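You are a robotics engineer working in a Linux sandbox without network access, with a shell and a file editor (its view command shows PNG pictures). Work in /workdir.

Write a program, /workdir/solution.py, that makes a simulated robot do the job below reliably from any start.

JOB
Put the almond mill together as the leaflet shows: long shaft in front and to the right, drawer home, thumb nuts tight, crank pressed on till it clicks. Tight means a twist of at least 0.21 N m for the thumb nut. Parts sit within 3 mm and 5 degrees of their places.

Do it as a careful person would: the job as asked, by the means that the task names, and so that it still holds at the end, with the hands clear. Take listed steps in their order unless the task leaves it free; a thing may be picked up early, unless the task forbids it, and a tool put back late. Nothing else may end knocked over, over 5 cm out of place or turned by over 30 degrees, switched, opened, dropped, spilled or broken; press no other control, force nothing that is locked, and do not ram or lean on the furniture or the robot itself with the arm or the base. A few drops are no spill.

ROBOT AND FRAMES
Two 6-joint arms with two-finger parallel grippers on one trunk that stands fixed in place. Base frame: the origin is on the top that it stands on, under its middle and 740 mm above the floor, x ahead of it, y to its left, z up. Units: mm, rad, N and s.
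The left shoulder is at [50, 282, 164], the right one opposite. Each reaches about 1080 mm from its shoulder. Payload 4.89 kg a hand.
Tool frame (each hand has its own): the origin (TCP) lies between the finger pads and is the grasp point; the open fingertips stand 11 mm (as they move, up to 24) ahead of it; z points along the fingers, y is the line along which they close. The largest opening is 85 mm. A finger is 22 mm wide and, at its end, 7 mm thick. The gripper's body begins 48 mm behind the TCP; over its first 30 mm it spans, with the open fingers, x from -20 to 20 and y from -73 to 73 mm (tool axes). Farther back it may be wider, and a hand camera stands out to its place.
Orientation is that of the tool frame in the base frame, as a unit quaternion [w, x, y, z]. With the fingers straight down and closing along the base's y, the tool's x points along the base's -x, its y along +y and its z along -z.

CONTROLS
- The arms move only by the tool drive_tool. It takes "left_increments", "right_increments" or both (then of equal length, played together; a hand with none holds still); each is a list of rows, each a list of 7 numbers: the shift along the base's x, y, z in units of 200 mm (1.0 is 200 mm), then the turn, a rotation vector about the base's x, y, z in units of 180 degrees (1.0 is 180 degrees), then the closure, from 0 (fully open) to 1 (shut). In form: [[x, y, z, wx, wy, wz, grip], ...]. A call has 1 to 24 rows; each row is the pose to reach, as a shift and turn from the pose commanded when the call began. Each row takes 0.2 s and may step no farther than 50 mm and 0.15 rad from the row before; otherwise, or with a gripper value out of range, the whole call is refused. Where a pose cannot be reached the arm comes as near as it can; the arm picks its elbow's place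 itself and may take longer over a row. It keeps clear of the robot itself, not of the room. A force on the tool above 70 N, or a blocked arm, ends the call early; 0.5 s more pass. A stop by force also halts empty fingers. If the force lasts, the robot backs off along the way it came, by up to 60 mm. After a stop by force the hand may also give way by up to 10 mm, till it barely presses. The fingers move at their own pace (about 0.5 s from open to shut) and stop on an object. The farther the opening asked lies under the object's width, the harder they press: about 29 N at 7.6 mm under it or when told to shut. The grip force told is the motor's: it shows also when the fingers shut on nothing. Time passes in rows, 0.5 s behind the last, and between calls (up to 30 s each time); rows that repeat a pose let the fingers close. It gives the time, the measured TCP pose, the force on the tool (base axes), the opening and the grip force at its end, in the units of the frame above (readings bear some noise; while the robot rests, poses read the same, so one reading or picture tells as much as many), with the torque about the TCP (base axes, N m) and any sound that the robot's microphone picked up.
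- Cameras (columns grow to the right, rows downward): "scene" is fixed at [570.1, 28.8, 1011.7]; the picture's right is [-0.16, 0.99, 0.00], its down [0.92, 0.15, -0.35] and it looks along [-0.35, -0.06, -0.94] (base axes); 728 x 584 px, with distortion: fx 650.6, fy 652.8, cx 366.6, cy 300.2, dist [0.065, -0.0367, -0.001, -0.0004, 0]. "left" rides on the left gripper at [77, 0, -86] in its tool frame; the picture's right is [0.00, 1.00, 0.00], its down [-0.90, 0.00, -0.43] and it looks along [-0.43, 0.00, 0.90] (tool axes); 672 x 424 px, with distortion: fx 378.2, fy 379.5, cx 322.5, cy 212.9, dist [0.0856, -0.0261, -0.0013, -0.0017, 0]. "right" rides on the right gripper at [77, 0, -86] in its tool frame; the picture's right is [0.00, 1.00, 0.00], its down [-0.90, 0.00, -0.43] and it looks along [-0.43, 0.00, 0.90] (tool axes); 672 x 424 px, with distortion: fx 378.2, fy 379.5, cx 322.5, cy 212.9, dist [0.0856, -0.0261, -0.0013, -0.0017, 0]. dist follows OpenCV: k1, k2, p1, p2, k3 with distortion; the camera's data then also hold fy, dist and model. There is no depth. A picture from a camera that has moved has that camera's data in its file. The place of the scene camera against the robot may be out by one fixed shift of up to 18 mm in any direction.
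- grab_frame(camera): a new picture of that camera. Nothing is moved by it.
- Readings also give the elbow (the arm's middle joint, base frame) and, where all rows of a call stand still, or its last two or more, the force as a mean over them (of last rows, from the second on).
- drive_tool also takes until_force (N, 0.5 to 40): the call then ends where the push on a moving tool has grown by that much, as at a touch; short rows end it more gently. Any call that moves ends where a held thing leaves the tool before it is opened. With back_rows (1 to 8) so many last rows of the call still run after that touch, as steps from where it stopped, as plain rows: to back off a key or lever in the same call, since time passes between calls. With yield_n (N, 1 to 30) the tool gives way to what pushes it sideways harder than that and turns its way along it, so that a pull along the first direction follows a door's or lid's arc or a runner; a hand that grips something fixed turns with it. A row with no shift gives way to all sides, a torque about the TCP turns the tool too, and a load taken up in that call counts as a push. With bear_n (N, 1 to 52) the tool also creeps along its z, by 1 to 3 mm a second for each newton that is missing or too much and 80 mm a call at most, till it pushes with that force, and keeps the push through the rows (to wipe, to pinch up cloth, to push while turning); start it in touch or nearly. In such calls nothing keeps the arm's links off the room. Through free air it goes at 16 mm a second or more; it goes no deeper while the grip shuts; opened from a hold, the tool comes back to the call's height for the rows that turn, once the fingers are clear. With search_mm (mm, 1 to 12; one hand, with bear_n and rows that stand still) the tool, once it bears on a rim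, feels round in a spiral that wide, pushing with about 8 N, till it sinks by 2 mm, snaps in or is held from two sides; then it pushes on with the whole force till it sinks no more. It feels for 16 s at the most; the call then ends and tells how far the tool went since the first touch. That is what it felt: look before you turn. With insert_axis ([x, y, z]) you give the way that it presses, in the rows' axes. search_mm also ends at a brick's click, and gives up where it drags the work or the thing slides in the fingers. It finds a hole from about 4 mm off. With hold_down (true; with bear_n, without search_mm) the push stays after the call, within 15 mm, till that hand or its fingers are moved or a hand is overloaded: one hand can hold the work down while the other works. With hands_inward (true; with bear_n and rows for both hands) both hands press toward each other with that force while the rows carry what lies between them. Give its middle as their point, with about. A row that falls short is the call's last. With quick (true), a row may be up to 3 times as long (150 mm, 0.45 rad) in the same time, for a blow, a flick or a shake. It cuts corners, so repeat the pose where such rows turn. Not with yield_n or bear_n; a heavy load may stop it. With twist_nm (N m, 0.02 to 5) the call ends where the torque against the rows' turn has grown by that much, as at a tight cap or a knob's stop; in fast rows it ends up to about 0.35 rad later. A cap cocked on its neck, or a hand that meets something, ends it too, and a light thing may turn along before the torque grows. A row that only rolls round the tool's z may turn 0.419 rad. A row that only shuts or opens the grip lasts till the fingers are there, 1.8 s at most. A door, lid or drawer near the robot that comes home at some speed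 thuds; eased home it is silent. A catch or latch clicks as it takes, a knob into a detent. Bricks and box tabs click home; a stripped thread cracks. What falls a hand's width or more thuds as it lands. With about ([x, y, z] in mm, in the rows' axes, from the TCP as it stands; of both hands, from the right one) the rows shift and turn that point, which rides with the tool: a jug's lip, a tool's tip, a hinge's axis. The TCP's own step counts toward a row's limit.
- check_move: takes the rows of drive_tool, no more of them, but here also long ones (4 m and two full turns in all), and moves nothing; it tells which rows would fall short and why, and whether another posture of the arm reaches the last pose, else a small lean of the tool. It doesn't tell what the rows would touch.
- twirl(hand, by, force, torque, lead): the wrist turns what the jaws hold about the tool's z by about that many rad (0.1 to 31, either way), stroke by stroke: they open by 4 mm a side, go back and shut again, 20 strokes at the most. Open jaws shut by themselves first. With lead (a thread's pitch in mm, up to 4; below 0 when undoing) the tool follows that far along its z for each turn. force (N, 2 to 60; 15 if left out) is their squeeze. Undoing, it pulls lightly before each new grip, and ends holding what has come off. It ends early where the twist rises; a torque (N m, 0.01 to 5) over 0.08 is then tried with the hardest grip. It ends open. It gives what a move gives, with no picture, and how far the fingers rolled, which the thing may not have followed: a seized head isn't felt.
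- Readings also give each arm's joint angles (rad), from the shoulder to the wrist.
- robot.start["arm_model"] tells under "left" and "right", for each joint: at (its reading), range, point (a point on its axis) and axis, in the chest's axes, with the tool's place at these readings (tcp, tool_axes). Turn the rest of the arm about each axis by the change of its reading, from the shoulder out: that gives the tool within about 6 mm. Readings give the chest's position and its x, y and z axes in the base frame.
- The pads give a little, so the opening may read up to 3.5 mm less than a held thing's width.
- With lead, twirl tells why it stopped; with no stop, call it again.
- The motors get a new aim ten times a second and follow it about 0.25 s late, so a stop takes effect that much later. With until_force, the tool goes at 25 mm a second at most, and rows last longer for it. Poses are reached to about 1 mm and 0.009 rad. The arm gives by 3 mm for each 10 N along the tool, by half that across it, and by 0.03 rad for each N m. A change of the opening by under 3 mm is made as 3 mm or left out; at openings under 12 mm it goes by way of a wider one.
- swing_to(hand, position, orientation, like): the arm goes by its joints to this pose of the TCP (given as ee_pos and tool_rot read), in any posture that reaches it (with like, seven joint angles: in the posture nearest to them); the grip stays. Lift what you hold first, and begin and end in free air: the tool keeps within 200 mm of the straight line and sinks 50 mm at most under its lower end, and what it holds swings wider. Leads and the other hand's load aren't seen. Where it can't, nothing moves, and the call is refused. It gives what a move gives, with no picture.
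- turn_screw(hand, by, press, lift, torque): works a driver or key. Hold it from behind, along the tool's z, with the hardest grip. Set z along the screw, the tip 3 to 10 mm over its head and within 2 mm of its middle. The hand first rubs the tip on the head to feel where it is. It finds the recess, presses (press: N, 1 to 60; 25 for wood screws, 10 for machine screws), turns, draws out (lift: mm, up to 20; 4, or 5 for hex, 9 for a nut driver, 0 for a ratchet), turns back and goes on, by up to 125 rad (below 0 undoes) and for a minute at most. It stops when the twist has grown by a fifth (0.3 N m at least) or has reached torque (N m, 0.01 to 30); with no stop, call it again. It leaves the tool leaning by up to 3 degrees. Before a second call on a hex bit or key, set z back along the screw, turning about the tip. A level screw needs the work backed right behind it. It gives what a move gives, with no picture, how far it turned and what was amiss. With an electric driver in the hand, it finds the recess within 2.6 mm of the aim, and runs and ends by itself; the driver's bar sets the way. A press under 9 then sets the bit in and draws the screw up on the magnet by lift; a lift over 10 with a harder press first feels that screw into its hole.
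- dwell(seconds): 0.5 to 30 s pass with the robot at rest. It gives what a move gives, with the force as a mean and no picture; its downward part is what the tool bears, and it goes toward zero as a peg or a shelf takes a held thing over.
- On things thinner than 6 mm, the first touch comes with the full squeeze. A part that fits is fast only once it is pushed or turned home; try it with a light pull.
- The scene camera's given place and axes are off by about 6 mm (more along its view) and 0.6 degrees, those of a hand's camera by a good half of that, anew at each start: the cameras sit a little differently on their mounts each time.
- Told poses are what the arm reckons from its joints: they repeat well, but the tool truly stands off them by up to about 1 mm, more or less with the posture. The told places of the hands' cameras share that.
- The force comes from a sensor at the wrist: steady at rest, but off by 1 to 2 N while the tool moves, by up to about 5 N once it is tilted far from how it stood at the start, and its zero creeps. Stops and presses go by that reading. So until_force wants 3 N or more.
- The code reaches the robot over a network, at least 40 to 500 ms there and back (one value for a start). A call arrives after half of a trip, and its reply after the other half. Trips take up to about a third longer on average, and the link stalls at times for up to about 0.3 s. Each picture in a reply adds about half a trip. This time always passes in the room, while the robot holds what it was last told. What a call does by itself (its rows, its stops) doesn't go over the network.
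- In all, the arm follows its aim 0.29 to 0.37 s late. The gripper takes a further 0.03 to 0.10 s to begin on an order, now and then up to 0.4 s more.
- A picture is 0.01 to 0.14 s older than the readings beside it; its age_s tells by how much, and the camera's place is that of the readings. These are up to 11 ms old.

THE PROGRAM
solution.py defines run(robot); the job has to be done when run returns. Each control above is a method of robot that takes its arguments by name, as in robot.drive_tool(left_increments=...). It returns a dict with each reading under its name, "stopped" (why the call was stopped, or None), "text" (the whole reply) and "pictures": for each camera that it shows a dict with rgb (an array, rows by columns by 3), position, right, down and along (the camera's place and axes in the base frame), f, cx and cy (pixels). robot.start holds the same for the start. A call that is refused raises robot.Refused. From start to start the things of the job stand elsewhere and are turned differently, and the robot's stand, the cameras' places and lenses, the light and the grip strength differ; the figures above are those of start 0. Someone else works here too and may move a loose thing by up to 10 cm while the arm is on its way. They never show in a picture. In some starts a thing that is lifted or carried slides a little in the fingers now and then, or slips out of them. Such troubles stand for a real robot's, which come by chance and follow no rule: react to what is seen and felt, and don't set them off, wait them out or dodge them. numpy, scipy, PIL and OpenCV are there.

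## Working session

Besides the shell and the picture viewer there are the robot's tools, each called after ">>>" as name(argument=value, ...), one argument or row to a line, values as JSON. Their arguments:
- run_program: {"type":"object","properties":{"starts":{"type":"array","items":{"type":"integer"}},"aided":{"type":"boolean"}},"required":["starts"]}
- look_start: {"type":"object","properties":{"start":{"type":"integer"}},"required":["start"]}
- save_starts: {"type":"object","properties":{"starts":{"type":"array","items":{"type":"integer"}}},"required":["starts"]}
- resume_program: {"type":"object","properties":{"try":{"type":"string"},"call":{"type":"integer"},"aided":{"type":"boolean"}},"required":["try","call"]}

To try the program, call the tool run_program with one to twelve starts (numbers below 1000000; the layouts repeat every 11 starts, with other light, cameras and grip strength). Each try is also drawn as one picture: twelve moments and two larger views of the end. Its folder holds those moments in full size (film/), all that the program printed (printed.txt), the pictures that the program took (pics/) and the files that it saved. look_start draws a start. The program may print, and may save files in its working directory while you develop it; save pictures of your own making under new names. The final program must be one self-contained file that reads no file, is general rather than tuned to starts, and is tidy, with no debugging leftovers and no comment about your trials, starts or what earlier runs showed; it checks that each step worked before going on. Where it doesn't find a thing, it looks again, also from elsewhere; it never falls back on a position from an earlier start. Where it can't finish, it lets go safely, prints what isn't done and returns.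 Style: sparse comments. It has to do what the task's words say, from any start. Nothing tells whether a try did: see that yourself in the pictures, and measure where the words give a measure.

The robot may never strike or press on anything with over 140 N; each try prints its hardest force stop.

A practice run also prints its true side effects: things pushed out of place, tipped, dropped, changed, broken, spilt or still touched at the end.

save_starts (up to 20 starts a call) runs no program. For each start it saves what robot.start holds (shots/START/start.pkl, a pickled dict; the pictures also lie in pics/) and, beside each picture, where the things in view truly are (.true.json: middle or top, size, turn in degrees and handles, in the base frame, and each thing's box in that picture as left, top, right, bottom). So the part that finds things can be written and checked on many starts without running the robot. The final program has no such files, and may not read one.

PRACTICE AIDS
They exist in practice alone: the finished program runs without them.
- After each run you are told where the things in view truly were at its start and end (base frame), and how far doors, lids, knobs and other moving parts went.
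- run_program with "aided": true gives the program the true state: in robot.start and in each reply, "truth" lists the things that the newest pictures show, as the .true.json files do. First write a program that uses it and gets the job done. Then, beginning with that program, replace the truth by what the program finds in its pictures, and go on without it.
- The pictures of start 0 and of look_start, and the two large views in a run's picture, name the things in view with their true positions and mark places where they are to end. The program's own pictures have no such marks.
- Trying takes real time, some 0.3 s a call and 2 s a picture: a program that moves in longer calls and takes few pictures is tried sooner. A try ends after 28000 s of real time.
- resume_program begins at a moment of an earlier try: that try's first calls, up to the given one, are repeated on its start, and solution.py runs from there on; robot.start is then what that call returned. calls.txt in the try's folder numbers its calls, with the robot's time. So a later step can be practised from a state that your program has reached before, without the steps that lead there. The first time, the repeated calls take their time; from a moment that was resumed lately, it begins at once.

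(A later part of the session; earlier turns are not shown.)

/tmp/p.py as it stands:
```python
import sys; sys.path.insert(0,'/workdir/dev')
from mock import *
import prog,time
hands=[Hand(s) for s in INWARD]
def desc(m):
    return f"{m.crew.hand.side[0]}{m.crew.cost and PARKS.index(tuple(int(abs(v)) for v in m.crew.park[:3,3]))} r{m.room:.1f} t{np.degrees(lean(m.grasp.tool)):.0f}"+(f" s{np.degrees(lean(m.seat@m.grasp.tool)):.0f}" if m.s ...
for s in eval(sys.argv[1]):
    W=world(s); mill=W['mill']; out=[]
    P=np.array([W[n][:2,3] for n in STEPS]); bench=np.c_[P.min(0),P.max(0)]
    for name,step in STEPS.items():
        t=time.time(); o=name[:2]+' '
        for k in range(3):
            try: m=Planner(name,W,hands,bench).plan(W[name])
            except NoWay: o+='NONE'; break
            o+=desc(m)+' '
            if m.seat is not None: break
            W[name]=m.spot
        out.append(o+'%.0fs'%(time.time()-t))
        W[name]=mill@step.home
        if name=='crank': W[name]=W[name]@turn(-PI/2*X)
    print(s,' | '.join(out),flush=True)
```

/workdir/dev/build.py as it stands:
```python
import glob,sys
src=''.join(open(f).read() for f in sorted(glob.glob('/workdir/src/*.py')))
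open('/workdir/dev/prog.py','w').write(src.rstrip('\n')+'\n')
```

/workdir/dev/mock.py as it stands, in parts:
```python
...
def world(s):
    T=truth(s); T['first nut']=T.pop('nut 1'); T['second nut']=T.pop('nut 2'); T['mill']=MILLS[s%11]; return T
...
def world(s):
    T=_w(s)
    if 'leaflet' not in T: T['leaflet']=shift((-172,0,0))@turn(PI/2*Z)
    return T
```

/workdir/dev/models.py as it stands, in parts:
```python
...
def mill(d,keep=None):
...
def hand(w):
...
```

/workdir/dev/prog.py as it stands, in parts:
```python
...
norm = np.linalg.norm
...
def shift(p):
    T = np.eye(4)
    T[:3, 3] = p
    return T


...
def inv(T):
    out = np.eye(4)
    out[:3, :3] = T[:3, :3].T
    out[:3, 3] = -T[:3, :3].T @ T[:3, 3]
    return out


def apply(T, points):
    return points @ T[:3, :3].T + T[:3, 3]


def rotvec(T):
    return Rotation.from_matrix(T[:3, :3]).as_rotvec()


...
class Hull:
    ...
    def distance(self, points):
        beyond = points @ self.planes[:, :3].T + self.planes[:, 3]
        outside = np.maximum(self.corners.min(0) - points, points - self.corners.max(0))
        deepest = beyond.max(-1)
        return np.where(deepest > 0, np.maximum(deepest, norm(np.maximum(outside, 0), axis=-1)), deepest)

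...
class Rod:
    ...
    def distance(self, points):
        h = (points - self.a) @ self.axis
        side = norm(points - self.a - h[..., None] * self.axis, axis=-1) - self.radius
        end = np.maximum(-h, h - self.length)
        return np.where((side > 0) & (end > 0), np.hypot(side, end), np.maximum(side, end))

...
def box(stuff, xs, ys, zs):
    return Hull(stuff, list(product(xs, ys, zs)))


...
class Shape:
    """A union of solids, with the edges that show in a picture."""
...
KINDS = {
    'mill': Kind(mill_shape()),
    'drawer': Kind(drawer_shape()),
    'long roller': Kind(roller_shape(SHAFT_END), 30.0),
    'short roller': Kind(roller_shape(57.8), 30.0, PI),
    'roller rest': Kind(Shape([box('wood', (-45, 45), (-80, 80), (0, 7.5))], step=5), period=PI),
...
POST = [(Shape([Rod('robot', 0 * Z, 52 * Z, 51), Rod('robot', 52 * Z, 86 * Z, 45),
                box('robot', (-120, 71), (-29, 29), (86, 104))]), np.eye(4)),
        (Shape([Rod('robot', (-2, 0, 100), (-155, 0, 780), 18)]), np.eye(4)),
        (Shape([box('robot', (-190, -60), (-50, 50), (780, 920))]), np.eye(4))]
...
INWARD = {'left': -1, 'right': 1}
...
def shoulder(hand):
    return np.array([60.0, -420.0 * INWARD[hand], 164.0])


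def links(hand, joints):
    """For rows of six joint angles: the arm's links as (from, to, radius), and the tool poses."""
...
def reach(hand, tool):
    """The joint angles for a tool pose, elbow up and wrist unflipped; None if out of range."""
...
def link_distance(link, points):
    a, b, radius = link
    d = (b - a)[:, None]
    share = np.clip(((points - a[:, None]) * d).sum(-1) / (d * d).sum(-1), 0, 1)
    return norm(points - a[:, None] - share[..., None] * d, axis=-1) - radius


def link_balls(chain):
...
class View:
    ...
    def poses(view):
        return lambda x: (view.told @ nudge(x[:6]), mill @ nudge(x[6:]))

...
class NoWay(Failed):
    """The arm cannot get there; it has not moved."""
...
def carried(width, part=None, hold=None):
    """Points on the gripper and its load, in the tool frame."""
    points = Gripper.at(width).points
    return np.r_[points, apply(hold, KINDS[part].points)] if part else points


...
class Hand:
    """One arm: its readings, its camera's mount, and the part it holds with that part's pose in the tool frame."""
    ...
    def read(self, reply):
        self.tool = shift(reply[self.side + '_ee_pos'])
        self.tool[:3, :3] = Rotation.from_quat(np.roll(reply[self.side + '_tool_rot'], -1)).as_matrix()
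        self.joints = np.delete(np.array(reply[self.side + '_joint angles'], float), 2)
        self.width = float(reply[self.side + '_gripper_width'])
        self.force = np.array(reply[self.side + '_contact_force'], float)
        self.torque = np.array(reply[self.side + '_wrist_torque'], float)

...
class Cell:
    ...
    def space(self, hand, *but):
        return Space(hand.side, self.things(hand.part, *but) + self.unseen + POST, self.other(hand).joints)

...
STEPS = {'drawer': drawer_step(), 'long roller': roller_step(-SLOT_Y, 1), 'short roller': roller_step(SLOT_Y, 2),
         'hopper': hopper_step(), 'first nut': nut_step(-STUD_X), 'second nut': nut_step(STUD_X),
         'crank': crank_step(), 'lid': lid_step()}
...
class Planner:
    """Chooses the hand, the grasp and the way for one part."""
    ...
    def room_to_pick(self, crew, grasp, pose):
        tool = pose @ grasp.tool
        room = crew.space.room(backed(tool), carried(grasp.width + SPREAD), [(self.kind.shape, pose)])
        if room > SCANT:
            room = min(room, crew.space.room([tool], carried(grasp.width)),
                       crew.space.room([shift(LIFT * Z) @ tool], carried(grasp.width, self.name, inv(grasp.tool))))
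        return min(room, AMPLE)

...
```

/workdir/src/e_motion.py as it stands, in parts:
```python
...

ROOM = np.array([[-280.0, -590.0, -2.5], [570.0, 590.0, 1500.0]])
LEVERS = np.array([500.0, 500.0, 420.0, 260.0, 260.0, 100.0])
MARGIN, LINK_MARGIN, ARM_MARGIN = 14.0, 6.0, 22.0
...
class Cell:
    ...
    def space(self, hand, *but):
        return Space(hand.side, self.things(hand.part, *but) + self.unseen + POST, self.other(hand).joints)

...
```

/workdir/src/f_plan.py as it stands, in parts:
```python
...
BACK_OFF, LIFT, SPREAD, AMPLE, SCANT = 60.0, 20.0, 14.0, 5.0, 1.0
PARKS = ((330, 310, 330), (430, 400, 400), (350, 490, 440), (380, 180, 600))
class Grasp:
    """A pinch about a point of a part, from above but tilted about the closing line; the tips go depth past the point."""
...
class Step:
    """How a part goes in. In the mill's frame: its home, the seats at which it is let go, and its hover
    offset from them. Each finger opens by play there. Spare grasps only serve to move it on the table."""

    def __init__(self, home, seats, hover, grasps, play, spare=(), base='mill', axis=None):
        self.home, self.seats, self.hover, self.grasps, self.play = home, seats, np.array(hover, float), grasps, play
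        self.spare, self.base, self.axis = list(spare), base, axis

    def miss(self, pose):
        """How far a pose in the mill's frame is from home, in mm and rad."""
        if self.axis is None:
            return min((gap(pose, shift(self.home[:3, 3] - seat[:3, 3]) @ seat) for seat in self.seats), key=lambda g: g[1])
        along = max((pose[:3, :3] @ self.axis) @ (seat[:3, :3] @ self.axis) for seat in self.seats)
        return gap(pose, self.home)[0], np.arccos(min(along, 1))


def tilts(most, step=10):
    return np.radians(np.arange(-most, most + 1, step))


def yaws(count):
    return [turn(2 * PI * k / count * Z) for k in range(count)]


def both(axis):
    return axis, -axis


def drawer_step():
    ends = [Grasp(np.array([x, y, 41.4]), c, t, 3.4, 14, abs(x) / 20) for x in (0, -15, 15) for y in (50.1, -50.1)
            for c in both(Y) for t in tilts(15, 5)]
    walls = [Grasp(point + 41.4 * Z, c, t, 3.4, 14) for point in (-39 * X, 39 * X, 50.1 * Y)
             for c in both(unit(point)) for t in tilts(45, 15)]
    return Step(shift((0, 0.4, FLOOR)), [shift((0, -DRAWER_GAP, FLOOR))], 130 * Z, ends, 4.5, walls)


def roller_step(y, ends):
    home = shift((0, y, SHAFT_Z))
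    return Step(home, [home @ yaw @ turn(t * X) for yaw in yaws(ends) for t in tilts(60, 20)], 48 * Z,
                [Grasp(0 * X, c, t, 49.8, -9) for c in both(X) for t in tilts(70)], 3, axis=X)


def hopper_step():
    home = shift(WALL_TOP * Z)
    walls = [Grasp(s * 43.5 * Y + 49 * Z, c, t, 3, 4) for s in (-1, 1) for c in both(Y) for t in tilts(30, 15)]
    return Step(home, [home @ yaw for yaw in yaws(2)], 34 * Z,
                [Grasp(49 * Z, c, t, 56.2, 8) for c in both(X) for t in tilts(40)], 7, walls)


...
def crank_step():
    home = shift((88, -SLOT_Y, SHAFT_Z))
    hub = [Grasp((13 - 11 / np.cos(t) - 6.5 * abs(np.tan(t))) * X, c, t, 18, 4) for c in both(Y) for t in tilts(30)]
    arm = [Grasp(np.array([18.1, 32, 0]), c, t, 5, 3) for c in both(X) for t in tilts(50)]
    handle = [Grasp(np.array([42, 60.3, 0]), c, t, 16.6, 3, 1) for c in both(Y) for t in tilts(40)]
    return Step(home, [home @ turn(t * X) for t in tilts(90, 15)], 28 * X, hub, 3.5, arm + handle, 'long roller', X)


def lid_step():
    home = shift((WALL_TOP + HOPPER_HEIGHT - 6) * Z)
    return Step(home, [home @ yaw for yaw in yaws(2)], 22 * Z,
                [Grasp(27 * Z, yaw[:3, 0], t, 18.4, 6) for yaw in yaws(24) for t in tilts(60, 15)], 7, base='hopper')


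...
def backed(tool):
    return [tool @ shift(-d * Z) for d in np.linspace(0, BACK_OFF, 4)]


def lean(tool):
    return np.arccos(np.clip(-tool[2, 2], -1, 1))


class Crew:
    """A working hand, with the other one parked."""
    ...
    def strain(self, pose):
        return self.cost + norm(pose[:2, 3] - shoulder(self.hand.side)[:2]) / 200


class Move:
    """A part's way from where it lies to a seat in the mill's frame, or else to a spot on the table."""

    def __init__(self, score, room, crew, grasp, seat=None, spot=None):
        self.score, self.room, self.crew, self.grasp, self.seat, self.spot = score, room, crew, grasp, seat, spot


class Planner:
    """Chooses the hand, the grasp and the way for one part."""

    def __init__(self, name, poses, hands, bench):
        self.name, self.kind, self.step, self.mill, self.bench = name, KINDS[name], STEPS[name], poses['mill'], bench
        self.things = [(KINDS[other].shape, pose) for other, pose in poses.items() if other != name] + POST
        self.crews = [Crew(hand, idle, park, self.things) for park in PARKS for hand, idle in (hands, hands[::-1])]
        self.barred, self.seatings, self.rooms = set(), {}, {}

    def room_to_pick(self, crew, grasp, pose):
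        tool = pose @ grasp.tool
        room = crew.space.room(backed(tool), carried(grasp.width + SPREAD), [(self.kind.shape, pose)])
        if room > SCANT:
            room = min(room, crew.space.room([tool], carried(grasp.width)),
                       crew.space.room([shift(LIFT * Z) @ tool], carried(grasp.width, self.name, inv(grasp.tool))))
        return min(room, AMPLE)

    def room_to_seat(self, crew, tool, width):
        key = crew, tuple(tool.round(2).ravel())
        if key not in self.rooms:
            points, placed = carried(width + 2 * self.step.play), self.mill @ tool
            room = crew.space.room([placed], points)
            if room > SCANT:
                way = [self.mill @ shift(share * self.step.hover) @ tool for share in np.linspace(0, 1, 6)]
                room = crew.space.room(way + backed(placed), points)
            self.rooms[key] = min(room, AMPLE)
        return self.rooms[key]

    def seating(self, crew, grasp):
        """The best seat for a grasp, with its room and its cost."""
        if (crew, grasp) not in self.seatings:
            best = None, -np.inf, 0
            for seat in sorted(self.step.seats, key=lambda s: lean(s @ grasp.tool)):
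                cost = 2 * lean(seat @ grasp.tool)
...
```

```bash
cat /tmp/o1 /tmp/o2; ps aux | grep p.py | head
```

```text
0 dr r0.0 r2.6 t0 s0 41s | lo l0.0 r2.3 t20 s0 9s | sh l0.0 r2.3 t50 s10 7s | ho r0.0 r5.0 t30 s30 1s | fi l0.0 r5.0 t0 s0 0s | se l0.0 r5.0 t15 s15 1s | cr l0.0 r3.1 t10 s90 15s | li r0.0 r5.0 t0 s0 0s
2 dr r0.0 r2.6 t0 s0 45s | lo r0.0 r2.3 t20 s0 11s | sh r0.0 r2.3 t0 s0 12s | ho l0.0 r5.0 t0 s0 0s | fi l0.0 r5.0 t15 s15 10s | se r0.0 r5.0 t15 s15 2s | cr l2 r4.9 t30 ->[243. 260.] l0.0 r2.4 t30 s30 55s | li l0.0 r5.0 t30 s30 8s
4 dr l0.0 r4.8 t15 ->[ 18. 147.] r3 r2.8 t0 s0 47s | lo r0.0 r2.3 t10 s10 5s | sh r0.0 r2.3 t0 s0 9s | ho l0.0 r5.0 t10 s10 0s | fi r0.0 r5.0 t15 s15 2s | se r0.0 r5.0 t15 s15 1s | cr r3 r4.0 t30 ->[157. 230.] l0.0 r2.4 t30 s33 40s | li l0.0 r5.0 t45 s45 9s
6 dr r0.0 r2.6 t0 s0 37s | lo r0.0 r2.3 t10 s10 7s | sh r0.0 r2.3 t0 s0 12s | ho l0.0 r5.0 t0 s0 0s | fi r0.0 r5.0 t15 s15 3s | se r0.0 r5.0 t15 s15 2s | cr r1 r4.0 t30 ->[245. 292.] l0.0 r2.4 t30 s30 48s | li l0.0 r5.0 t45 s45 11s
8 dr r0.0 r2.8 t0 s0 22s | lo r0.0 r2.3 t0 s0 5s | sh r0.0 r2.3 t0 s0 9s | ho l0.0 r5.0 t0 s0 0s | fi r0.0 r5.0 t15 s15 2s | se r0.0 r5.0 t15 s15 2s | cr r1 r4.6 t30 ->[202. 293.] l0.0 r2.4 t30 s30 43s | li NONE47s
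1 dr r3 r2.8 t0 s0 37s | lo r0.0 r2.3 t30 s10 12s | sh r0.0 r2.3 t0 s0 20s | ho l0.0 r5.0 t0 s0 0s | fi r0.0 r4.4 t45 s45 30s | se r0.0 r5.0 t0 s0 0s | cr l2 r4.9 t30 ->[120. 203.] l0.0 r2.4 t30 s30 47s | li l0.0 r5.0 t15 s15 2s
3 dr r0.0 r2.6 t0 s0 25s | lo l0.0 r2.3 t20 s0 9s | sh l0.0 r2.3 t30 s10 8s | ho r0.0 r5.0 t30 s30 1s | fi r0.0 r5.0 t15 s15 3s | se r0.0 r5.0 t0 s0 1s | cr l0.0 r3.1 t10 s90 21s | li r0.0 r5.0 t0 s0 0s
5 dr l0.0 r2.8 t0 s0 36s | lo r0.0 r2.3 t20 s0 9s | sh r0.0 r2.3 t0 s0 14s | ho l0.0 r5.0 t10 s10 0s | fi r0.0 r5.0 t30 s30 7s | se r0.0 r5.0 t30 s30 5s | cr NONE17s | li l0.0 r5.0 t45 s45 12s
7 dr r3 r2.6 t0 s0 35s | lo r0.0 r2.3 t10 s10 8s | sh r0.0 r2.3 t0 s0 16s | ho l0.0 r5.0 t0 s0 0s | fi l0.0 r5.0 t15 s15 6s | se r0.0 r5.0 t15 s15 2s | cr l3 r4.1 t20 ->[128. 207.] l0.0 r2.4 t30 s30 46s | li l0.0 r5.0 t45 s45 12s
9 dr r3 r2.6 t0 s0 28s | lo r0.0 r2.3 t10 s10 7s | sh r0.0 r2.3 t0 s0 13s | ho l0.0 r5.0 t0 s0 0s | fi r0.0 r5.0 t15 s15 2s | se r0.0 r5.0 t15 s15 2s | cr r3 r4.0 t30 ->[188. 269.] l0.0 r2.4 t30 s30 39s | li l0.0 r5.0 t30 s30 4s
agent     3192  0.0  0.0   4320  2600 ?        S    02:53   0:00 grep p.py
```

```bash
pkill -f /tmp/p.py; cd /workdir; cat > /tmp/p3.py <<'E'
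import sys; sys.path.insert(0,'/workdir/dev')
from mock import *
import prog,time
hands=[Hand(s) for s in INWARD]
def parts(space,side,tool,pts):
    q=reach(side,tool)
    if q is None: return None
    chain,tools=links(side,q); P=apply(tool,pts); G=P[None]
    o={'things':min(S.distance(apply(inv(T),P)).min() for S,T in space.things),'floor':P[:,2].min()}
    balls,radii=link_balls(chain[3:])
    o['linkthings']=min((S.distance(apply(inv(T),balls[0]))-radii-6).min() for S,T in space.things)
    own=[(link_distance(l,G).min()-22) for l in chain[:6]]; o['own%d'%np.argmin(own)]=min(own)
    idle=[(link_distance(l,G).min()-22) for l in space.idle]; o['idle%d'%np.argmin(idle)]=min(idle)
    w,wr=link_balls(chain[6:]); o['wrist']=min((link_distance(l,w)-wr).min()-22 for l in chain[:3])
    o['links']=min((link_distance(l,balls)-radii).min()-22 for l in space.idle)
    return {k:round(float(v),1) for k,v in o.items() if v<12}
for s,name in ((5,'crank'),(8,'lid')):
    W=world(s); mill=W['mill']
    for n,step in STEPS.items():
        if n==name: break
        W[n]=mill@step.home
    pl=Planner(name,W,hands,None); print(s,name,W[name][:2,3],np.degrees(rotvec(W[name])[2]))
    R=[]
    for ci,c in enumerate(pl.crews):
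        r=[(pl.room_to_pick(c,g,W[name]),i) for i,g in enumerate(step.grasps+step.spare)]
        v,i=max(r); g=(step.grasps+step.spare)[i]; T=W[name]@g.tool
        print(ci,c.hand.side,round(v,1),i,g.width,T[:3,2].round(2),T[:3,0].round(2),parts(c.space,c.hand.side,T,carried(g.width+14)),parts(c.space,c.hand.side,T@shift(-60*Z),carried(g.width+14)))
E
OMP_NUM_THREADS=1 python3 /tmp/p3.py
```

```text
5 crank [  44.15851684 -278.76423139] -82.00000000000001
0 left -9.5 14 5 [-0.76 -0.11 -0.64] [ 0.64  0.09 -0.77] {'things': -1.3, 'floor': 0.8, 'idle2': -16.7, 'links': -0.5} {}
1 right 1.4 53 16.6 [ 0.09 -0.64 -0.77] [ 0.11 -0.76  0.64] {'floor': 2.2, 'own0': 3.6} {}
2 left -35.3 0 18 [ 0.07 -0.5  -0.87] [-0.12  0.86 -0.5 ] {'floor': 2.3, 'linkthings': -35.3, 'idle2': -36.8, 'links': -20.0} {'linkthings': -31.7, 'idle2': -14.0, 'links': -5.3}
3 right 1.4 53 16.6 [ 0.09 -0.64 -0.77] [ 0.11 -0.76  0.64] {'floor': 2.2, 'own0': 3.6} {}
4 left -11.9 1 18 [ 0.05 -0.34 -0.94] [-0.13  0.93 -0.34] {'floor': 3.3, 'linkthings': -7.5, 'idle2': -3.6, 'links': -3.0} {'linkthings': 8.0, 'idle3': -13.1, 'links': -11.0}
5 right 1.4 53 16.6 [ 0.09 -0.64 -0.77] [ 0.11 -0.76  0.64] {'floor': 2.2, 'own0': 3.6} {}
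6 left 2.4 15 5 [-0.64 -0.09 -0.77] [ 0.76  0.11 -0.64] {'floor': 1.6, 'idle2': 6.7} {}
7 right 1.4 53 16.6 [ 0.09 -0.64 -0.77] [ 0.11 -0.76  0.64] {'floor': 2.2, 'own0': 3.6} {}
8 lid [100. 297.] 31.0
0 left 0.9 90 18.4 [-0.02  0.87 -0.5 ] [ 0.01 -0.5  -0.87] {'floor': -1.6} {}
1 right 0.9 135 18.4 [-0.84  0.21 -0.5 ] [ 0.49 -0.12 -0.87] {'floor': -1.6, 'idle0': 8.2} {}
2 left 0.9 90 18.4 [-0.02  0.87 -0.5 ] [ 0.01 -0.5  -0.87] {'floor': -1.6} {}
3 right -1.4 153 18.4 [-0.83 -0.24 -0.5 ] [ 0.48  0.14 -0.87] {'floor': -1.6, 'idle2': -1.6, 'links': 5.3} {}
4 left 0.9 90 18.4 [-0.02  0.87 -0.5 ] [ 0.01 -0.5  -0.87] {'floor': -1.6} {}
5 right -1.1 55 18.4 [ 0.61  0.36 -0.71] [-0.61 -0.36 -0.71] {'idle0': 4.2} {}
6 left 0.9 90 18.4 [-0.02  0.87 -0.5 ] [ 0.01 -0.5  -0.87] {'floor': -1.6} {}
7 right 0.9 135 18.4 [-0.84  0.21 -0.5 ] [ 0.49 -0.12 -0.87] {'floor': -1.6, 'idle0': 8.2} {}
```

```bash
cd /workdir; python3 - <<'E'
s=open('src/f_plan.py').read()
i=s.index('class Move:')
s=s[:i]+'''class Move:
    """A part's way from where it lies to a seat in the mill's frame, or else to a spot on the table."""

    def __init__(self, cost=np.inf, room=0.0, crew=None, grasp=None, seat=None, spot=None):
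        self.cost, self.room, self.crew, self.grasp, self.seat, self.spot = cost, room, crew, grasp, seat, spot


class Planner:
    """Chooses the hand, the grasp and the way for one part."""

    def __init__(self, name, poses, hands, bench, barred):
        self.name, self.kind, self.step, self.mill = name, KINDS[name], STEPS[name], poses['mill']
        self.things = [(KINDS[other].shape, pose) for other, pose in poses.items() if other != name] + POST
        self.crews = [Crew(hand, idle, park, self.things) for park in PARKS for hand, idle in (hands, hands[::-1])]
        self.bench, self.barred, self.rooms = bench, barred, {}

    def room_to_pick(self, crew, grasp, pose):
        tool = pose @ grasp.tool
        room = crew.space.room(backed(tool), carried(grasp.width + SPREAD), [(self.kind.shape, pose)])
        if room > SCANT:
            room = min(room, crew.space.room([tool], carried(grasp.width)),
                       crew.space.room([shift(LIFT * Z) @ tool], carried(grasp.width, self.name, inv(grasp.tool))))
        return min(room, AMPLE)

    def room_to_seat(self, crew, tool, width):
        key = crew, tuple(tool.round(2).ravel())
        if key not in self.rooms:
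            points, placed = carried(width + 2 * self.step.play), self.mill @ tool
            room = crew.space.room([placed], points)
            if room > SCANT:
                way = [self.mill @ shift(share * self.step.hover) @ tool for share in np.linspace(0, 1, 6)]
                room = crew.space.room(way + backed(placed), points)
            self.rooms[key] = room
        return self.rooms[key]

    def seating(self, crew, grasp, limit):
        """The best seat for a grasp among those that cost less than a limit, and its cost."""
        best = None
        for seat in sorted(self.step.seats, key=lambda s: lean(s @ grasp.tool)):
            cost = 2 * lean(seat @ grasp.tool)
            room = self.room_to_seat(crew, seat @ grasp.tool, grasp.width) if cost < limit else 0
            cost += 3 * max(self.step.ample - room, 0)
            if room > SCANT and cost < limit:
                best, limit = seat, cost
        return best, limit

    def ranked(self, grasps, crews, pose):
        pairs = [(grasp.cost + crew.strain(pose), crew, grasp) for crew in crews for grasp in grasps]
        return sorted((p for p in pairs if (p[1].hand, p[2]) not in self.barred), key=lambda p: p[0])

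    def direct(self, pose, crews):
        best = Move()
        for cost, crew, grasp in self.ranked(self.step.grasps, crews, pose):
            if cost > best.cost - 1:
                break
            room = self.room_to_pick(crew, grasp, pose)
            cost += 2 * (AMPLE - room)
            seat, extra = self.seating(crew, grasp, best.cost - cost) if room > SCANT else (None, 0)
            if seat is not None:
                best = Move(cost + extra, room, crew, grasp, seat)
        return best

    def spots(self, pose):
        """Resting poses on open parts of the table, the most open first."""
        grid = np.array(list(product(*(np.arange(low, high + 1, 20) for low, high in self.bench), [10])), float)
        room = np.min([shape.distance(apply(inv(at), grid)) for shape, at in self.things] +
                      [norm((grid - shoulder(side))[:, :2], axis=1) - 150 for side in INWARD], axis=0)
        chosen = []
        for k in np.argsort(-room):
            if room[k] > self.kind.shape.radius and all(norm(grid[k] - c) > 50 for c in chosen):
                chosen.append(grid[k])
        centred = shift(-apply(pose, self.kind.shape.middle) * (1, 1, 0)) @ pose
        return [shift(c * (1, 1, 0)) @ yaw @ centred for c in chosen[:8] for yaw in yaws(8)]

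    def detour(self, pose, least):
        """A move with more than the least room, to a spot from which the part goes in easily."""
        best, spots, easy = Move(), self.spots(pose), {}
        for cost, crew, grasp in self.ranked(self.step.grasps + self.step.spare, self.crews, pose):
            if cost > best.cost - 1:
                break
            room = self.room_to_pick(crew, grasp, pose)
            cost += 2 * (AMPLE - room)
            for k, spot in enumerate(spots if room > least and cost < best.cost else ()):
                if easy.get(k, True) and self.room_to_pick(crew, grasp, spot) > room - 0.5:
                    easy[k] = easy.get(k) or self.direct(spot, self.crews[:2]).room > AMPLE - 1
                    if easy[k]:
                        best = Move(cost, room, crew, grasp, spot=spot)
                        break
        return best

    def plan(self, pose):
        direct = self.direct(pose, self.crews)
        detour = self.detour(pose, direct.room + SCANT) if direct.room < AMPLE / 2 else Move()
        if not (direct.crew or detour.crew):
            raise NoWay(f'no hand has room to take the {self.name}')
        return detour if detour.crew else direct


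'''
s=s.replace('''    """How a part goes in. In the mill's frame: its home, the seats at which it is let go, and its hover
    offset from them. Each finger opens by play there. Spare grasps only serve to move it on the table."""

    def __init__(self, home, seats, hover, grasps, play, spare=(), base='mill', axis=None):
        self.home, self.seats, self.hover, self.grasps, self.play = home, seats, np.array(hover, float), grasps, play
        self.spare, self.base, self.axis = list(spare), base, axis
''','''    """How a part goes in. In the mill's frame: its home, the seats at which it is let go, and its hover
    offset from them. There each finger opens by play, and can hope for no more room than ample.
    Spare grasps only serve to move it on the table. It may spin about its axis, if it has one."""

    def __init__(self, home, seats, hover, grasps, play, ample=AMPLE, spare=(), base='mill', axis=None):
        self.home, self.seats, self.hover, self.grasps = home, seats, hover, grasps
        self.play, self.ample, self.spare, self.base, self.axis = play, ample, list(spare), base, axis
''')
s=s.replace("130 * Z, ends, 4.5, walls)","130 * Z, ends, 4.5, 2.5, walls)").replace("tilts(70)], 3, axis=X)","tilts(70)], 3, 2.2, axis=X)")
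s=s.replace("tilts(40)], 7, walls)","tilts(40)], 7, spare=walls)").replace("hub, 3.5, arm + handle,","hub, 3.5, 3, arm + handle,")
s=s.replace("for t in tilts(60, 15)], 7, base","for t in tilts(70)], 7, base")
open('src/f_plan.py','w').write(s)
E
python3 dev/build.py; sed -i 's/Planner(name,W,hands,bench)/Planner(name,W,hands,bench,set())/' /tmp/p.py
(OMP_NUM_THREADS=1 python3 /tmp/p.py "range(0,11,2)" > /tmp/o1 &  OMP_NUM_THREADS=1 python3 /tmp/p.py "range(1,11,2)" > /tmp/o2; wait); cat /tmp/o1 /tmp/o2
```

```text
0 dr r0.0 r5.0 t0 s0 1s | lo l0.0 r5.0 t20 s0 0s | sh l0.0 r4.1 t50 s10 1s | ho r0.0 r5.0 t30 s30 0s | fi l0.0 r5.0 t0 s0 0s | se l0.0 r5.0 t15 s15 1s | cr l0.0 r3.1 t10 s90 7s | li r0.0 r5.0 t0 s0 0s
2 dr r0.0 r5.0 t0 s0 3s | lo r0.0 r5.0 t10 s10 0s | sh r0.0 r5.0 t0 s0 0s | ho l0.0 r5.0 t0 s0 0s | fi r0.0 r5.0 t30 s30 3s | se r0.0 r5.0 t15 s15 1s | cr r1 r4.0 t30 ->[251. 252.] l0.0 r4.4 t20 s25 18s | li l0.0 r5.0 t30 s30 1s
4 dr NONE27s | lo r0.0 r5.0 t10 s10 0s | sh r0.0 r5.0 t0 s0 0s | ho l0.0 r5.0 t10 s10 0s | fi r0.0 r5.0 t15 s15 1s | se r0.0 r5.0 t15 s15 0s | cr NONE27s | li l0.0 r5.0 t40 s40 1s
6 dr r0.0 r5.0 t0 s0 2s | lo r0.0 r5.0 t10 s10 0s | sh r0.0 r5.0 t0 s0 0s | ho l0.0 r5.0 t0 s0 0s | fi r0.0 r5.0 t15 s15 1s | se r0.0 r5.0 t15 s15 0s | cr r0.0 r4.0 t30 ->[294. 242.] l0.0 r4.4 t20 s25 13s | li l0.0 r5.0 t40 s40 2s
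8 dr l0.0 r5.0 t10 s10 1s | lo r0.0 r5.0 t0 s0 0s | sh r0.0 r5.0 t0 s0 0s | ho l0.0 r5.0 t0 s0 0s | fi r0.0 r5.0 t15 s15 0s | se r0.0 r5.0 t15 s15 0s | cr r0.0 r4.0 t30 ->[338. 277.] l0.0 r4.4 t20 s25 11s | li NONE32s
10 dr r3 r5.0 t0 s0 3s | lo r0.0 r5.0 t10 s10 0s | sh r0.0 r5.0 t0 s0 0s | ho l0.0 r5.0 t0 s0 0s | fi r0.0 r5.0 t30 s30 1s | se r0.0 r5.0 t15 s15 0s | cr r0.0 r4.6 t30 ->[252. 186.] l0.0 r4.4 t20 s25 15s | li l0.0 r5.0 t30 s30 1s
1 dr r3 r5.0 t0 s0 5s | lo r0.0 r5.0 t30 s10 0s | sh r0.0 r5.0 t0 s0 0s | ho l0.0 r5.0 t0 s0 0s | fi r0.0 r4.4 t45 s45 15s | se r0.0 r5.0 t0 s0 0s | cr r1 r4.0 t30 ->[ 60. 163.] l0.0 r4.4 t20 s25 19s | li l0.0 r5.0 t20 s20 0s
3 dr r0.0 r5.0 t0 s0 1s | lo l0.0 r5.0 t20 s0 0s | sh l0.0 r5.0 t30 s10 0s | ho r0.0 r5.0 t30 s30 0s | fi r0.0 r5.0 t15 s15 0s | se l0.0 r5.0 t15 s15 1s | cr l0.0 r4.4 t20 s90 5s | li r0.0 r5.0 t0 s0 0s
5 dr l0.0 r5.0 t0 s0 0s | lo r0.0 r5.0 t10 s10 0s | sh r0.0 r5.0 t0 s0 0s | ho l0.0 r5.0 t10 s10 0s | fi r0.0 r5.0 t30 s30 1s | se r0.0 r5.0 t30 s30 1s | cr NONE24s | li l0.0 r5.0 t40 s40 1s
7 dr r3 r5.0 t0 s0 5s | lo r0.0 r5.0 t10 s10 0s | sh r0.0 r5.0 t0 s0 0s | ho l0.0 r5.0 t0 s0 0s | fi r0.0 r5.0 t30 s30 1s | se r0.0 r5.0 t15 s15 0s | cr l3 r4.9 t30 ->[248. 267.] l0.0 r4.4 t20 s25 12s | li l0.0 r5.0 t40 s40 1s
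9 dr r3 r5.0 t0 s0 4s | lo r0.0 r5.0 t10 s10 0s | sh r0.0 r5.0 t0 s0 0s | ho l0.0 r5.0 t0 s0 0s | fi r0.0 r5.0 t15 s15 0s | se r0.0 r5.0 t15 s15 1s | cr r1 r4.0 t30 ->[248. 229.] l0.0 r4.4 t20 s25 15s | li l0.0 r5.0 t30 s30 1s
```

```bash
cd /workdir; cat > /tmp/p4.py <<'E'
import sys; sys.path.insert(0,'/workdir/dev')
exec(open('/tmp/p3.py').read().split('for s,name in')[0])
for s,name in ((4,'drawer'),(1,'drawer'),(4,'crank'),(5,'crank'),(8,'lid')):
    W=world(s); mill=W['mill']
    P=np.array([W[n][:2,3] for n in STEPS]); bench=np.c_[P.min(0),P.max(0)]
    for n,step in STEPS.items():
        if n==name: break
        W[n]=mill@step.home
    pl=Planner(name,W,hands,bench,set()); print(s,name,W[name][:2,3].round(),np.degrees(rotvec(W[name])[2]).round(),bench.round().tolist(),[p[:2,3].round().tolist() for p in pl.spots(W[name])[::8]])
    for ci,c in enumerate(pl.crews):
        if name=='drawer':
            if ci in(0,1,6,7): print(ci,[(i,round(pl.room_to_pick(c,g,W[name])),round(pl.room_to_seat(c,step.seats[0]@g.tool,3.4),1)) for i,g in enumerate(step.grasps) if pl.room_to_seat(c,step.seats[0]@g.tool,3.4)>1][:12])
            continue
        if ci not in(0,1,6): continue
        r=[(pl.room_to_pick(c,g,W[name]),i) for i,g in enumerate(step.grasps+step.spare)]
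        v,i=max(r); g=(step.grasps+step.spare)[i]; T=W[name]@g.tool
        print(ci,c.hand.side,round(v,1),i,g.width,T[:3,2].round(2),T[:3,0].round(2),parts(c.space,c.hand.side,T,carried(g.width+14)),parts(c.space,c.hand.side,T@shift(-60*Z),carried(g.width+14)), 'put',sum(pl.room_to_pick(c,g,p)>v-.5 for p in pl.spots(W[name])))
E
OMP_NUM_THREADS=1 python3 /tmp/p4.py 2>&1 | sed 's/np.float64//g'
```

```text
4 drawer [ 54. 135.] -60.0 [[8.0, 250.0], [-230.0, 293.0]] [[17.0, 155.0]]
0 [(3, -76, (2.8)), (10, -76, (2.8)), (31, -92, (2.6)), (32, -66, (2.8)), (33, -38, (2.4)), (36, -38, (2.4)), (37, -66, (2.8)), (38, -92, (2.6)), (57, -107, (2.4)), (58, -84, (2.8)), (59, -59, (2.6)), (66, -59, (2.6))]
1 [(3, -62, (2.8)), (10, -37, (2.8)), (31, -62, (2.6)), (32, -64, (2.8)), (33, -60, (2.4)), (36, -25, (2.4)), (37, -37, (2.8)), (38, -50, (2.6)), (57, -62, (2.4)), (58, -62, (2.8)), (59, -55, (2.6)), (66, -22, (2.6))]
6 [(3, -76, (2.8)), (10, -76, (2.8)), (31, -92, (2.6)), (32, -66, (2.8)), (33, -38, (2.4)), (36, -38, (2.4)), (37, -66, (2.8)), (38, -92, (2.6)), (57, -107, (2.4)), (58, -84, (2.8)), (59, -59, (2.6)), (66, -59, (2.6))]
7 [(3, -44, (2.8)), (10, -5, (2.8)), (31, -58, (2.6)), (32, -49, (2.8)), (33, -38, (2.4)), (36, -3, (2.4)), (37, -9, (2.8)), (38, -20, (2.6)), (57, -53, (2.4)), (58, -41, (2.8)), (59, -29, (2.6)), (66, 0, (2.6))]
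1 drawer [ 98. 171.] -90.0 [[-2.0, 290.0], [-240.0, 338.0]] [[28.0, 160.0], [108.0, 180.0]]
Traceback (most recent call last):
  File "/tmp/p4.py", line 12, in <module>
    if ci in(0,1,6,7): print(ci,[(i,round(pl.room_to_pick(c,g,W[name])),round(pl.room_to_seat(c,step.seats[0]@g.tool,3.4),1)) for i,g in enumerate(step.grasps) if pl.room_to_seat(c,step.seats[0]@g.tool,3.4)>1][:12])
                                    ~~~~~^^^^^^^^^^^^^^^^^^^^^^^^^^^^^^
OverflowError: cannot convert float infinity to integer
```

```bash
cd /workdir; python3 - <<'E'
s=open('/tmp/p3.py').read()
s=s.replace("    return {k:round","    o['y']=590-(np.abs(balls[0][:,1])+radii).max(); o['x']=280+(balls[0][:,0]-radii).min()\n    return {k:round")
open('/tmp/p3.py','w').write(s)
s=open('/tmp/p4.py').read()
s=s.replace("if ci in(0,1,6,7): print(ci,[(i,round(pl.room_to_pick(c,g,W[name])),round(pl.room_to_seat(c,step.seats[0]@g.tool,3.4),1)) for i,g in enumerate(step.grasps) if pl.room_to_seat(c,step.seats[0]@g.tool,3.4)>1][:12])",
"if ci in(0,1): print(ci,[(i,parts(c.space,c.hand.side,W[name]@step.grasps[i].tool,carried(17))) for i in (3,10)])")
open('/tmp/p4.py','w').write(s)
E
OMP_NUM_THREADS=1 python3 /tmp/p4.py 2>&1 | sed 's/np.float64//g'
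```

```text
4 drawer [ 54. 135.] -60.0 [[8.0, 250.0], [-230.0, 293.0]] [[17.0, 155.0]]
0 [(3, {'y': -21.7}), (10, {'things': 5.3, 'y': -21.7})]
1 [(3, {'idle2': -62.0, 'links': -14.8}), (10, {'things': 5.3, 'idle2': -38.7, 'links': -14.8})]
1 drawer [ 98. 171.] -90.0 [[-2.0, 290.0], [-240.0, 338.0]] [[28.0, 160.0], [108.0, 180.0]]
0 [(3, {'y': 2.8}), (10, {'y': 2.8})]
1 [(3, {'idle2': -23.4, 'links': -3.2}), (10, {'idle2': -20.7, 'links': -3.2})]
4 crank [   8. -230.] -120.0 [[8.0, 250.0], [-230.0, 293.0]] [[217.0, 250.0], [-3.0, -130.0], [157.0, 230.0], [237.0, 310.0], [-3.0, 190.0], [97.0, 230.0], [237.0, 190.0], [37.0, -90.0]]
0 left -21.4 26 5 [ 0.56 -0.32 -0.77] [-0.66  0.38 -0.64] {'floor': 1.6, 'linkthings': -4.1, 'idle2': -0.5} {'linkthings': -21.4} put 25
1 right 4.1 26 5 [ 0.56 -0.32 -0.77] [-0.66  0.38 -0.64] {'floor': 1.6} {} put 6
6 left -30.7 0 18 [-0.25 -0.43 -0.87] [ 0.43  0.75 -0.5 ] {'floor': 2.3, 'linkthings': -30.4, 'idle2': -31.7, 'links': -10.8} {'idle2': -0.5, 'links': 9.5} put 28
5 crank [  44. -279.] -82.0 [[14.0, 309.0], [-279.0, 325.0]] [[220.0, 226.0], [260.0, 286.0], [160.0, 186.0], [260.0, 186.0], [-20.0, -134.0], [260.0, 346.0], [100.0, 186.0], [160.0, 246.0]]
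0 left -9.5 14 5 [-0.76 -0.11 -0.64] [ 0.64  0.09 -0.77] {'things': -1.3, 'floor': 0.8, 'idle2': -16.7, 'links': -0.5} {} put 18
1 right 1.4 53 16.6 [ 0.09 -0.64 -0.77] [ 0.11 -0.76  0.64] {'floor': 2.2, 'own0': 3.6} {} put 10
6 left 2.4 15 5 [-0.64 -0.09 -0.77] [ 0.76  0.11 -0.64] {'floor': 1.6, 'idle2': 6.7} {} put 22
8 lid [100. 297.] 31.0 [[100.0, 332.0], [-265.0, 297.0]] [[280.0, 235.0], [300.0, 295.0], [200.0, 195.0], [320.0, 195.0], [100.0, -165.0], [140.0, 195.0], [260.0, 175.0], [240.0, 275.0]]
0 left 0.9 151 18.4 [-0.02  0.87 -0.5 ] [ 0.01 -0.5  -0.87] {'floor': -1.6} {} put 5
1 right 0.9 226 18.4 [-0.84  0.21 -0.5 ] [ 0.49 -0.12 -0.87] {'floor': -1.6, 'idle0': 8.2} {} put 1
6 left 0.9 151 18.4 [-0.02  0.87 -0.5 ] [ 0.01 -0.5  -0.87] {'floor': -1.6} {} put 6
```

```bash
cd /workdir; python3 - <<'E'
s=open('src/f_plan.py').read()
s=s.replace("self.crews[:2]).room > AMPLE - 1","self.crews[:2]).room > AMPLE / 2 + 1")
s=s.replace('''    return Step(home, [home @ yaw for yaw in yaws(2)], 22 * Z,
                [Grasp(27 * Z, yaw[:3, 0], t, 18.4, 6) for yaw in yaws(24) for t in tilts(70)], 7, base='hopper')''',
'''    knob = [Grasp(27 * Z, yaw[:3, 0], t, 18.4, 6) for yaw in yaws(24) for t in np.r_[tilts(45, 15), both(0.96)]]
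    board = [Grasp(np.array([0, y, 9]), c, t, 60.4, 3) for y in (-33, 33) for c in both(X) for t in tilts(40)]
    return Step(home, [home @ yaw for yaw in yaws(2)], 22 * Z, knob, 7, spare=board, base='hopper')''')
s=s.replace("def __init__(self, name, poses, hands, bench, barred):","def __init__(self, name, poses, hands, bench, barred):")
s=s.replace("if other != name] + POST","if other != name] + POST + KERBS")
open('src/f_plan.py','w').write(s)
s=open('src/e_motion.py').read()
s=s.replace("[[-280.0, -590.0, -2.5], [570.0, 590.0, 1500.0]]","[[-280.0, -760.0, -2.5], [570.0, 760.0, 1500.0]]")
s=s.replace("LEVERS =","""KERBS = [(Shape([box('unseen', (-300, 600), (s * 520, s * 800), (0, 140)),
                 box('unseen', (330, 600), (s * 440, s * 800), (0, 290))]), np.eye(4)) for s in (-1, 1)]
LEVERS =""",1)
s=s.replace("self.unseen + POST,","self.unseen + POST + KERBS,")
open('src/e_motion.py','w').write(s)
E
python3 dev/build.py
(OMP_NUM_THREADS=1 python3 /tmp/p.py "range(0,11,2)" > /tmp/o1 &  OMP_NUM_THREADS=1 python3 /tmp/p.py "range(1,11,2)" > /tmp/o2; wait); cat /tmp/o1 /tmp/o2
```

```text
0 dr r0.0 r5.0 t0 s0 1s | lo l0.0 r5.0 t20 s0 0s | sh l0.0 r4.1 t50 s10 1s | ho r0.0 r5.0 t0 s0 0s | fi l0.0 r5.0 t0 s0 0s | se l0.0 r5.0 t0 s0 0s | cr l0.0 r3.1 t10 s90 6s | li r0.0 r5.0 t0 s0 0s
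2 dr l0.0 r5.0 t0 s0 0s | lo r0.0 r5.0 t10 s10 0s | sh r0.0 r5.0 t0 s0 0s | ho l0.0 r5.0 t0 s0 0s | fi r0.0 r5.0 t15 s15 1s | se r0.0 r5.0 t0 s0 0s | cr r0.0 r5.0 t20 ->[266. 192.] l0.0 r4.4 t20 s25 16s | li l0.0 r5.0 t30 s30 1s
4 dr l0.0 r5.0 t0 s0 0s | lo r0.0 r5.0 t10 s10 0s | sh r0.0 r5.0 t0 s0 0s | ho l0.0 r5.0 t10 s10 0s | fi r0.0 r5.0 t0 s0 0s | se r0.0 r5.0 t0 s0 0s | cr NONE42s | li l0.0 r5.0 t30 s30 1s
6 dr l0.0 r5.0 t0 s0 0s | lo r0.0 r5.0 t10 s10 0s | sh r0.0 r5.0 t0 s0 0s | ho l0.0 r5.0 t0 s0 0s | fi r0.0 r5.0 t15 s15 1s | se r0.0 r5.0 t0 s0 0s | cr r0.0 r5.0 t20 ->[  64. -127.] r0.0 r4.4 t20 s25 20s | li l0.0 r5.0 t30 s30 1s
8 dr l0.0 r5.0 t0 s0 0s | lo r0.0 r5.0 t0 s0 0s | sh r0.0 r5.0 t0 s0 0s | ho l0.0 r5.0 t0 s0 0s | fi r0.0 r5.0 t15 s15 0s | se r0.0 r5.0 t0 s0 0s | cr r0.0 r5.0 t20 ->[338. 277.] l0.0 r4.4 t20 s25 14s | li NONE33s
10 dr l0.0 r5.0 t0 s0 0s | lo r0.0 r5.0 t10 s10 0s | sh r0.0 r5.0 t0 s0 0s | ho l0.0 r5.0 t0 s0 0s | fi r0.0 r5.0 t15 s15 0s | se r0.0 r5.0 t0 s0 0s | cr r0.0 r5.0 t20 ->[272. 221.] l0.0 r4.4 t20 s25 10s | li l0.0 r5.0 t30 s30 1s
1 dr l0.0 r5.0 t0 s0 0s | lo r0.0 r5.0 t30 s10 0s | sh r0.0 r5.0 t0 s0 0s | ho l0.0 r5.0 t0 s0 0s | fi r0.0 r5.0 t15 s15 1s | se r0.0 r5.0 t0 s0 0s | cr r0.0 r5.0 t20 ->[-20. 143.] l0.0 r4.4 t20 s25 13s | li l0.0 r5.0 t15 s15 0s
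3 dr r0.0 r5.0 t0 s0 1s | lo l0.0 r5.0 t20 s0 0s | sh l0.0 r5.0 t30 s10 0s | ho r0.0 r5.0 t0 s0 0s | fi r0.0 r5.0 t15 s15 0s | se l0.0 r5.0 t0 s0 0s | cr l0.0 r3.1 t10 s90 9s | li r0.0 r5.0 t0 s0 0s
5 dr l0.0 r5.0 t0 s0 0s | lo r0.0 r5.0 t10 s10 0s | sh r0.0 r5.0 t0 s0 0s | ho l0.0 r5.0 t10 s10 0s | fi r0.0 r5.0 t0 s0 0s | se r0.0 r5.0 t0 s0 0s | cr NONE37s | li l0.0 r5.0 t15 s15 0s
7 dr l0.0 r5.0 t0 s0 1s | lo r0.0 r5.0 t10 s10 0s | sh r0.0 r5.0 t0 s0 0s | ho l0.0 r5.0 t0 s0 0s | fi r0.0 r5.0 t15 s15 0s | se r0.0 r5.0 t0 s0 0s | cr r0.0 r5.0 t20 ->[248. 207.] l0.0 r4.4 t20 s25 13s | li l0.0 r5.0 t15 s15 0s
9 dr l0.0 r5.0 t0 s0 1s | lo r0.0 r5.0 t10 s10 0s | sh r0.0 r5.0 t0 s0 0s | ho l0.0 r5.0 t0 s0 0s | fi r0.0 r5.0 t0 s0 0s | se r0.0 r5.0 t15 s15 1s | cr r0.0 r4.6 t30 ->[234. 200.] l0.0 r4.4 t20 s25 26s | li l0.0 r5.0 t30 s30 0s
```

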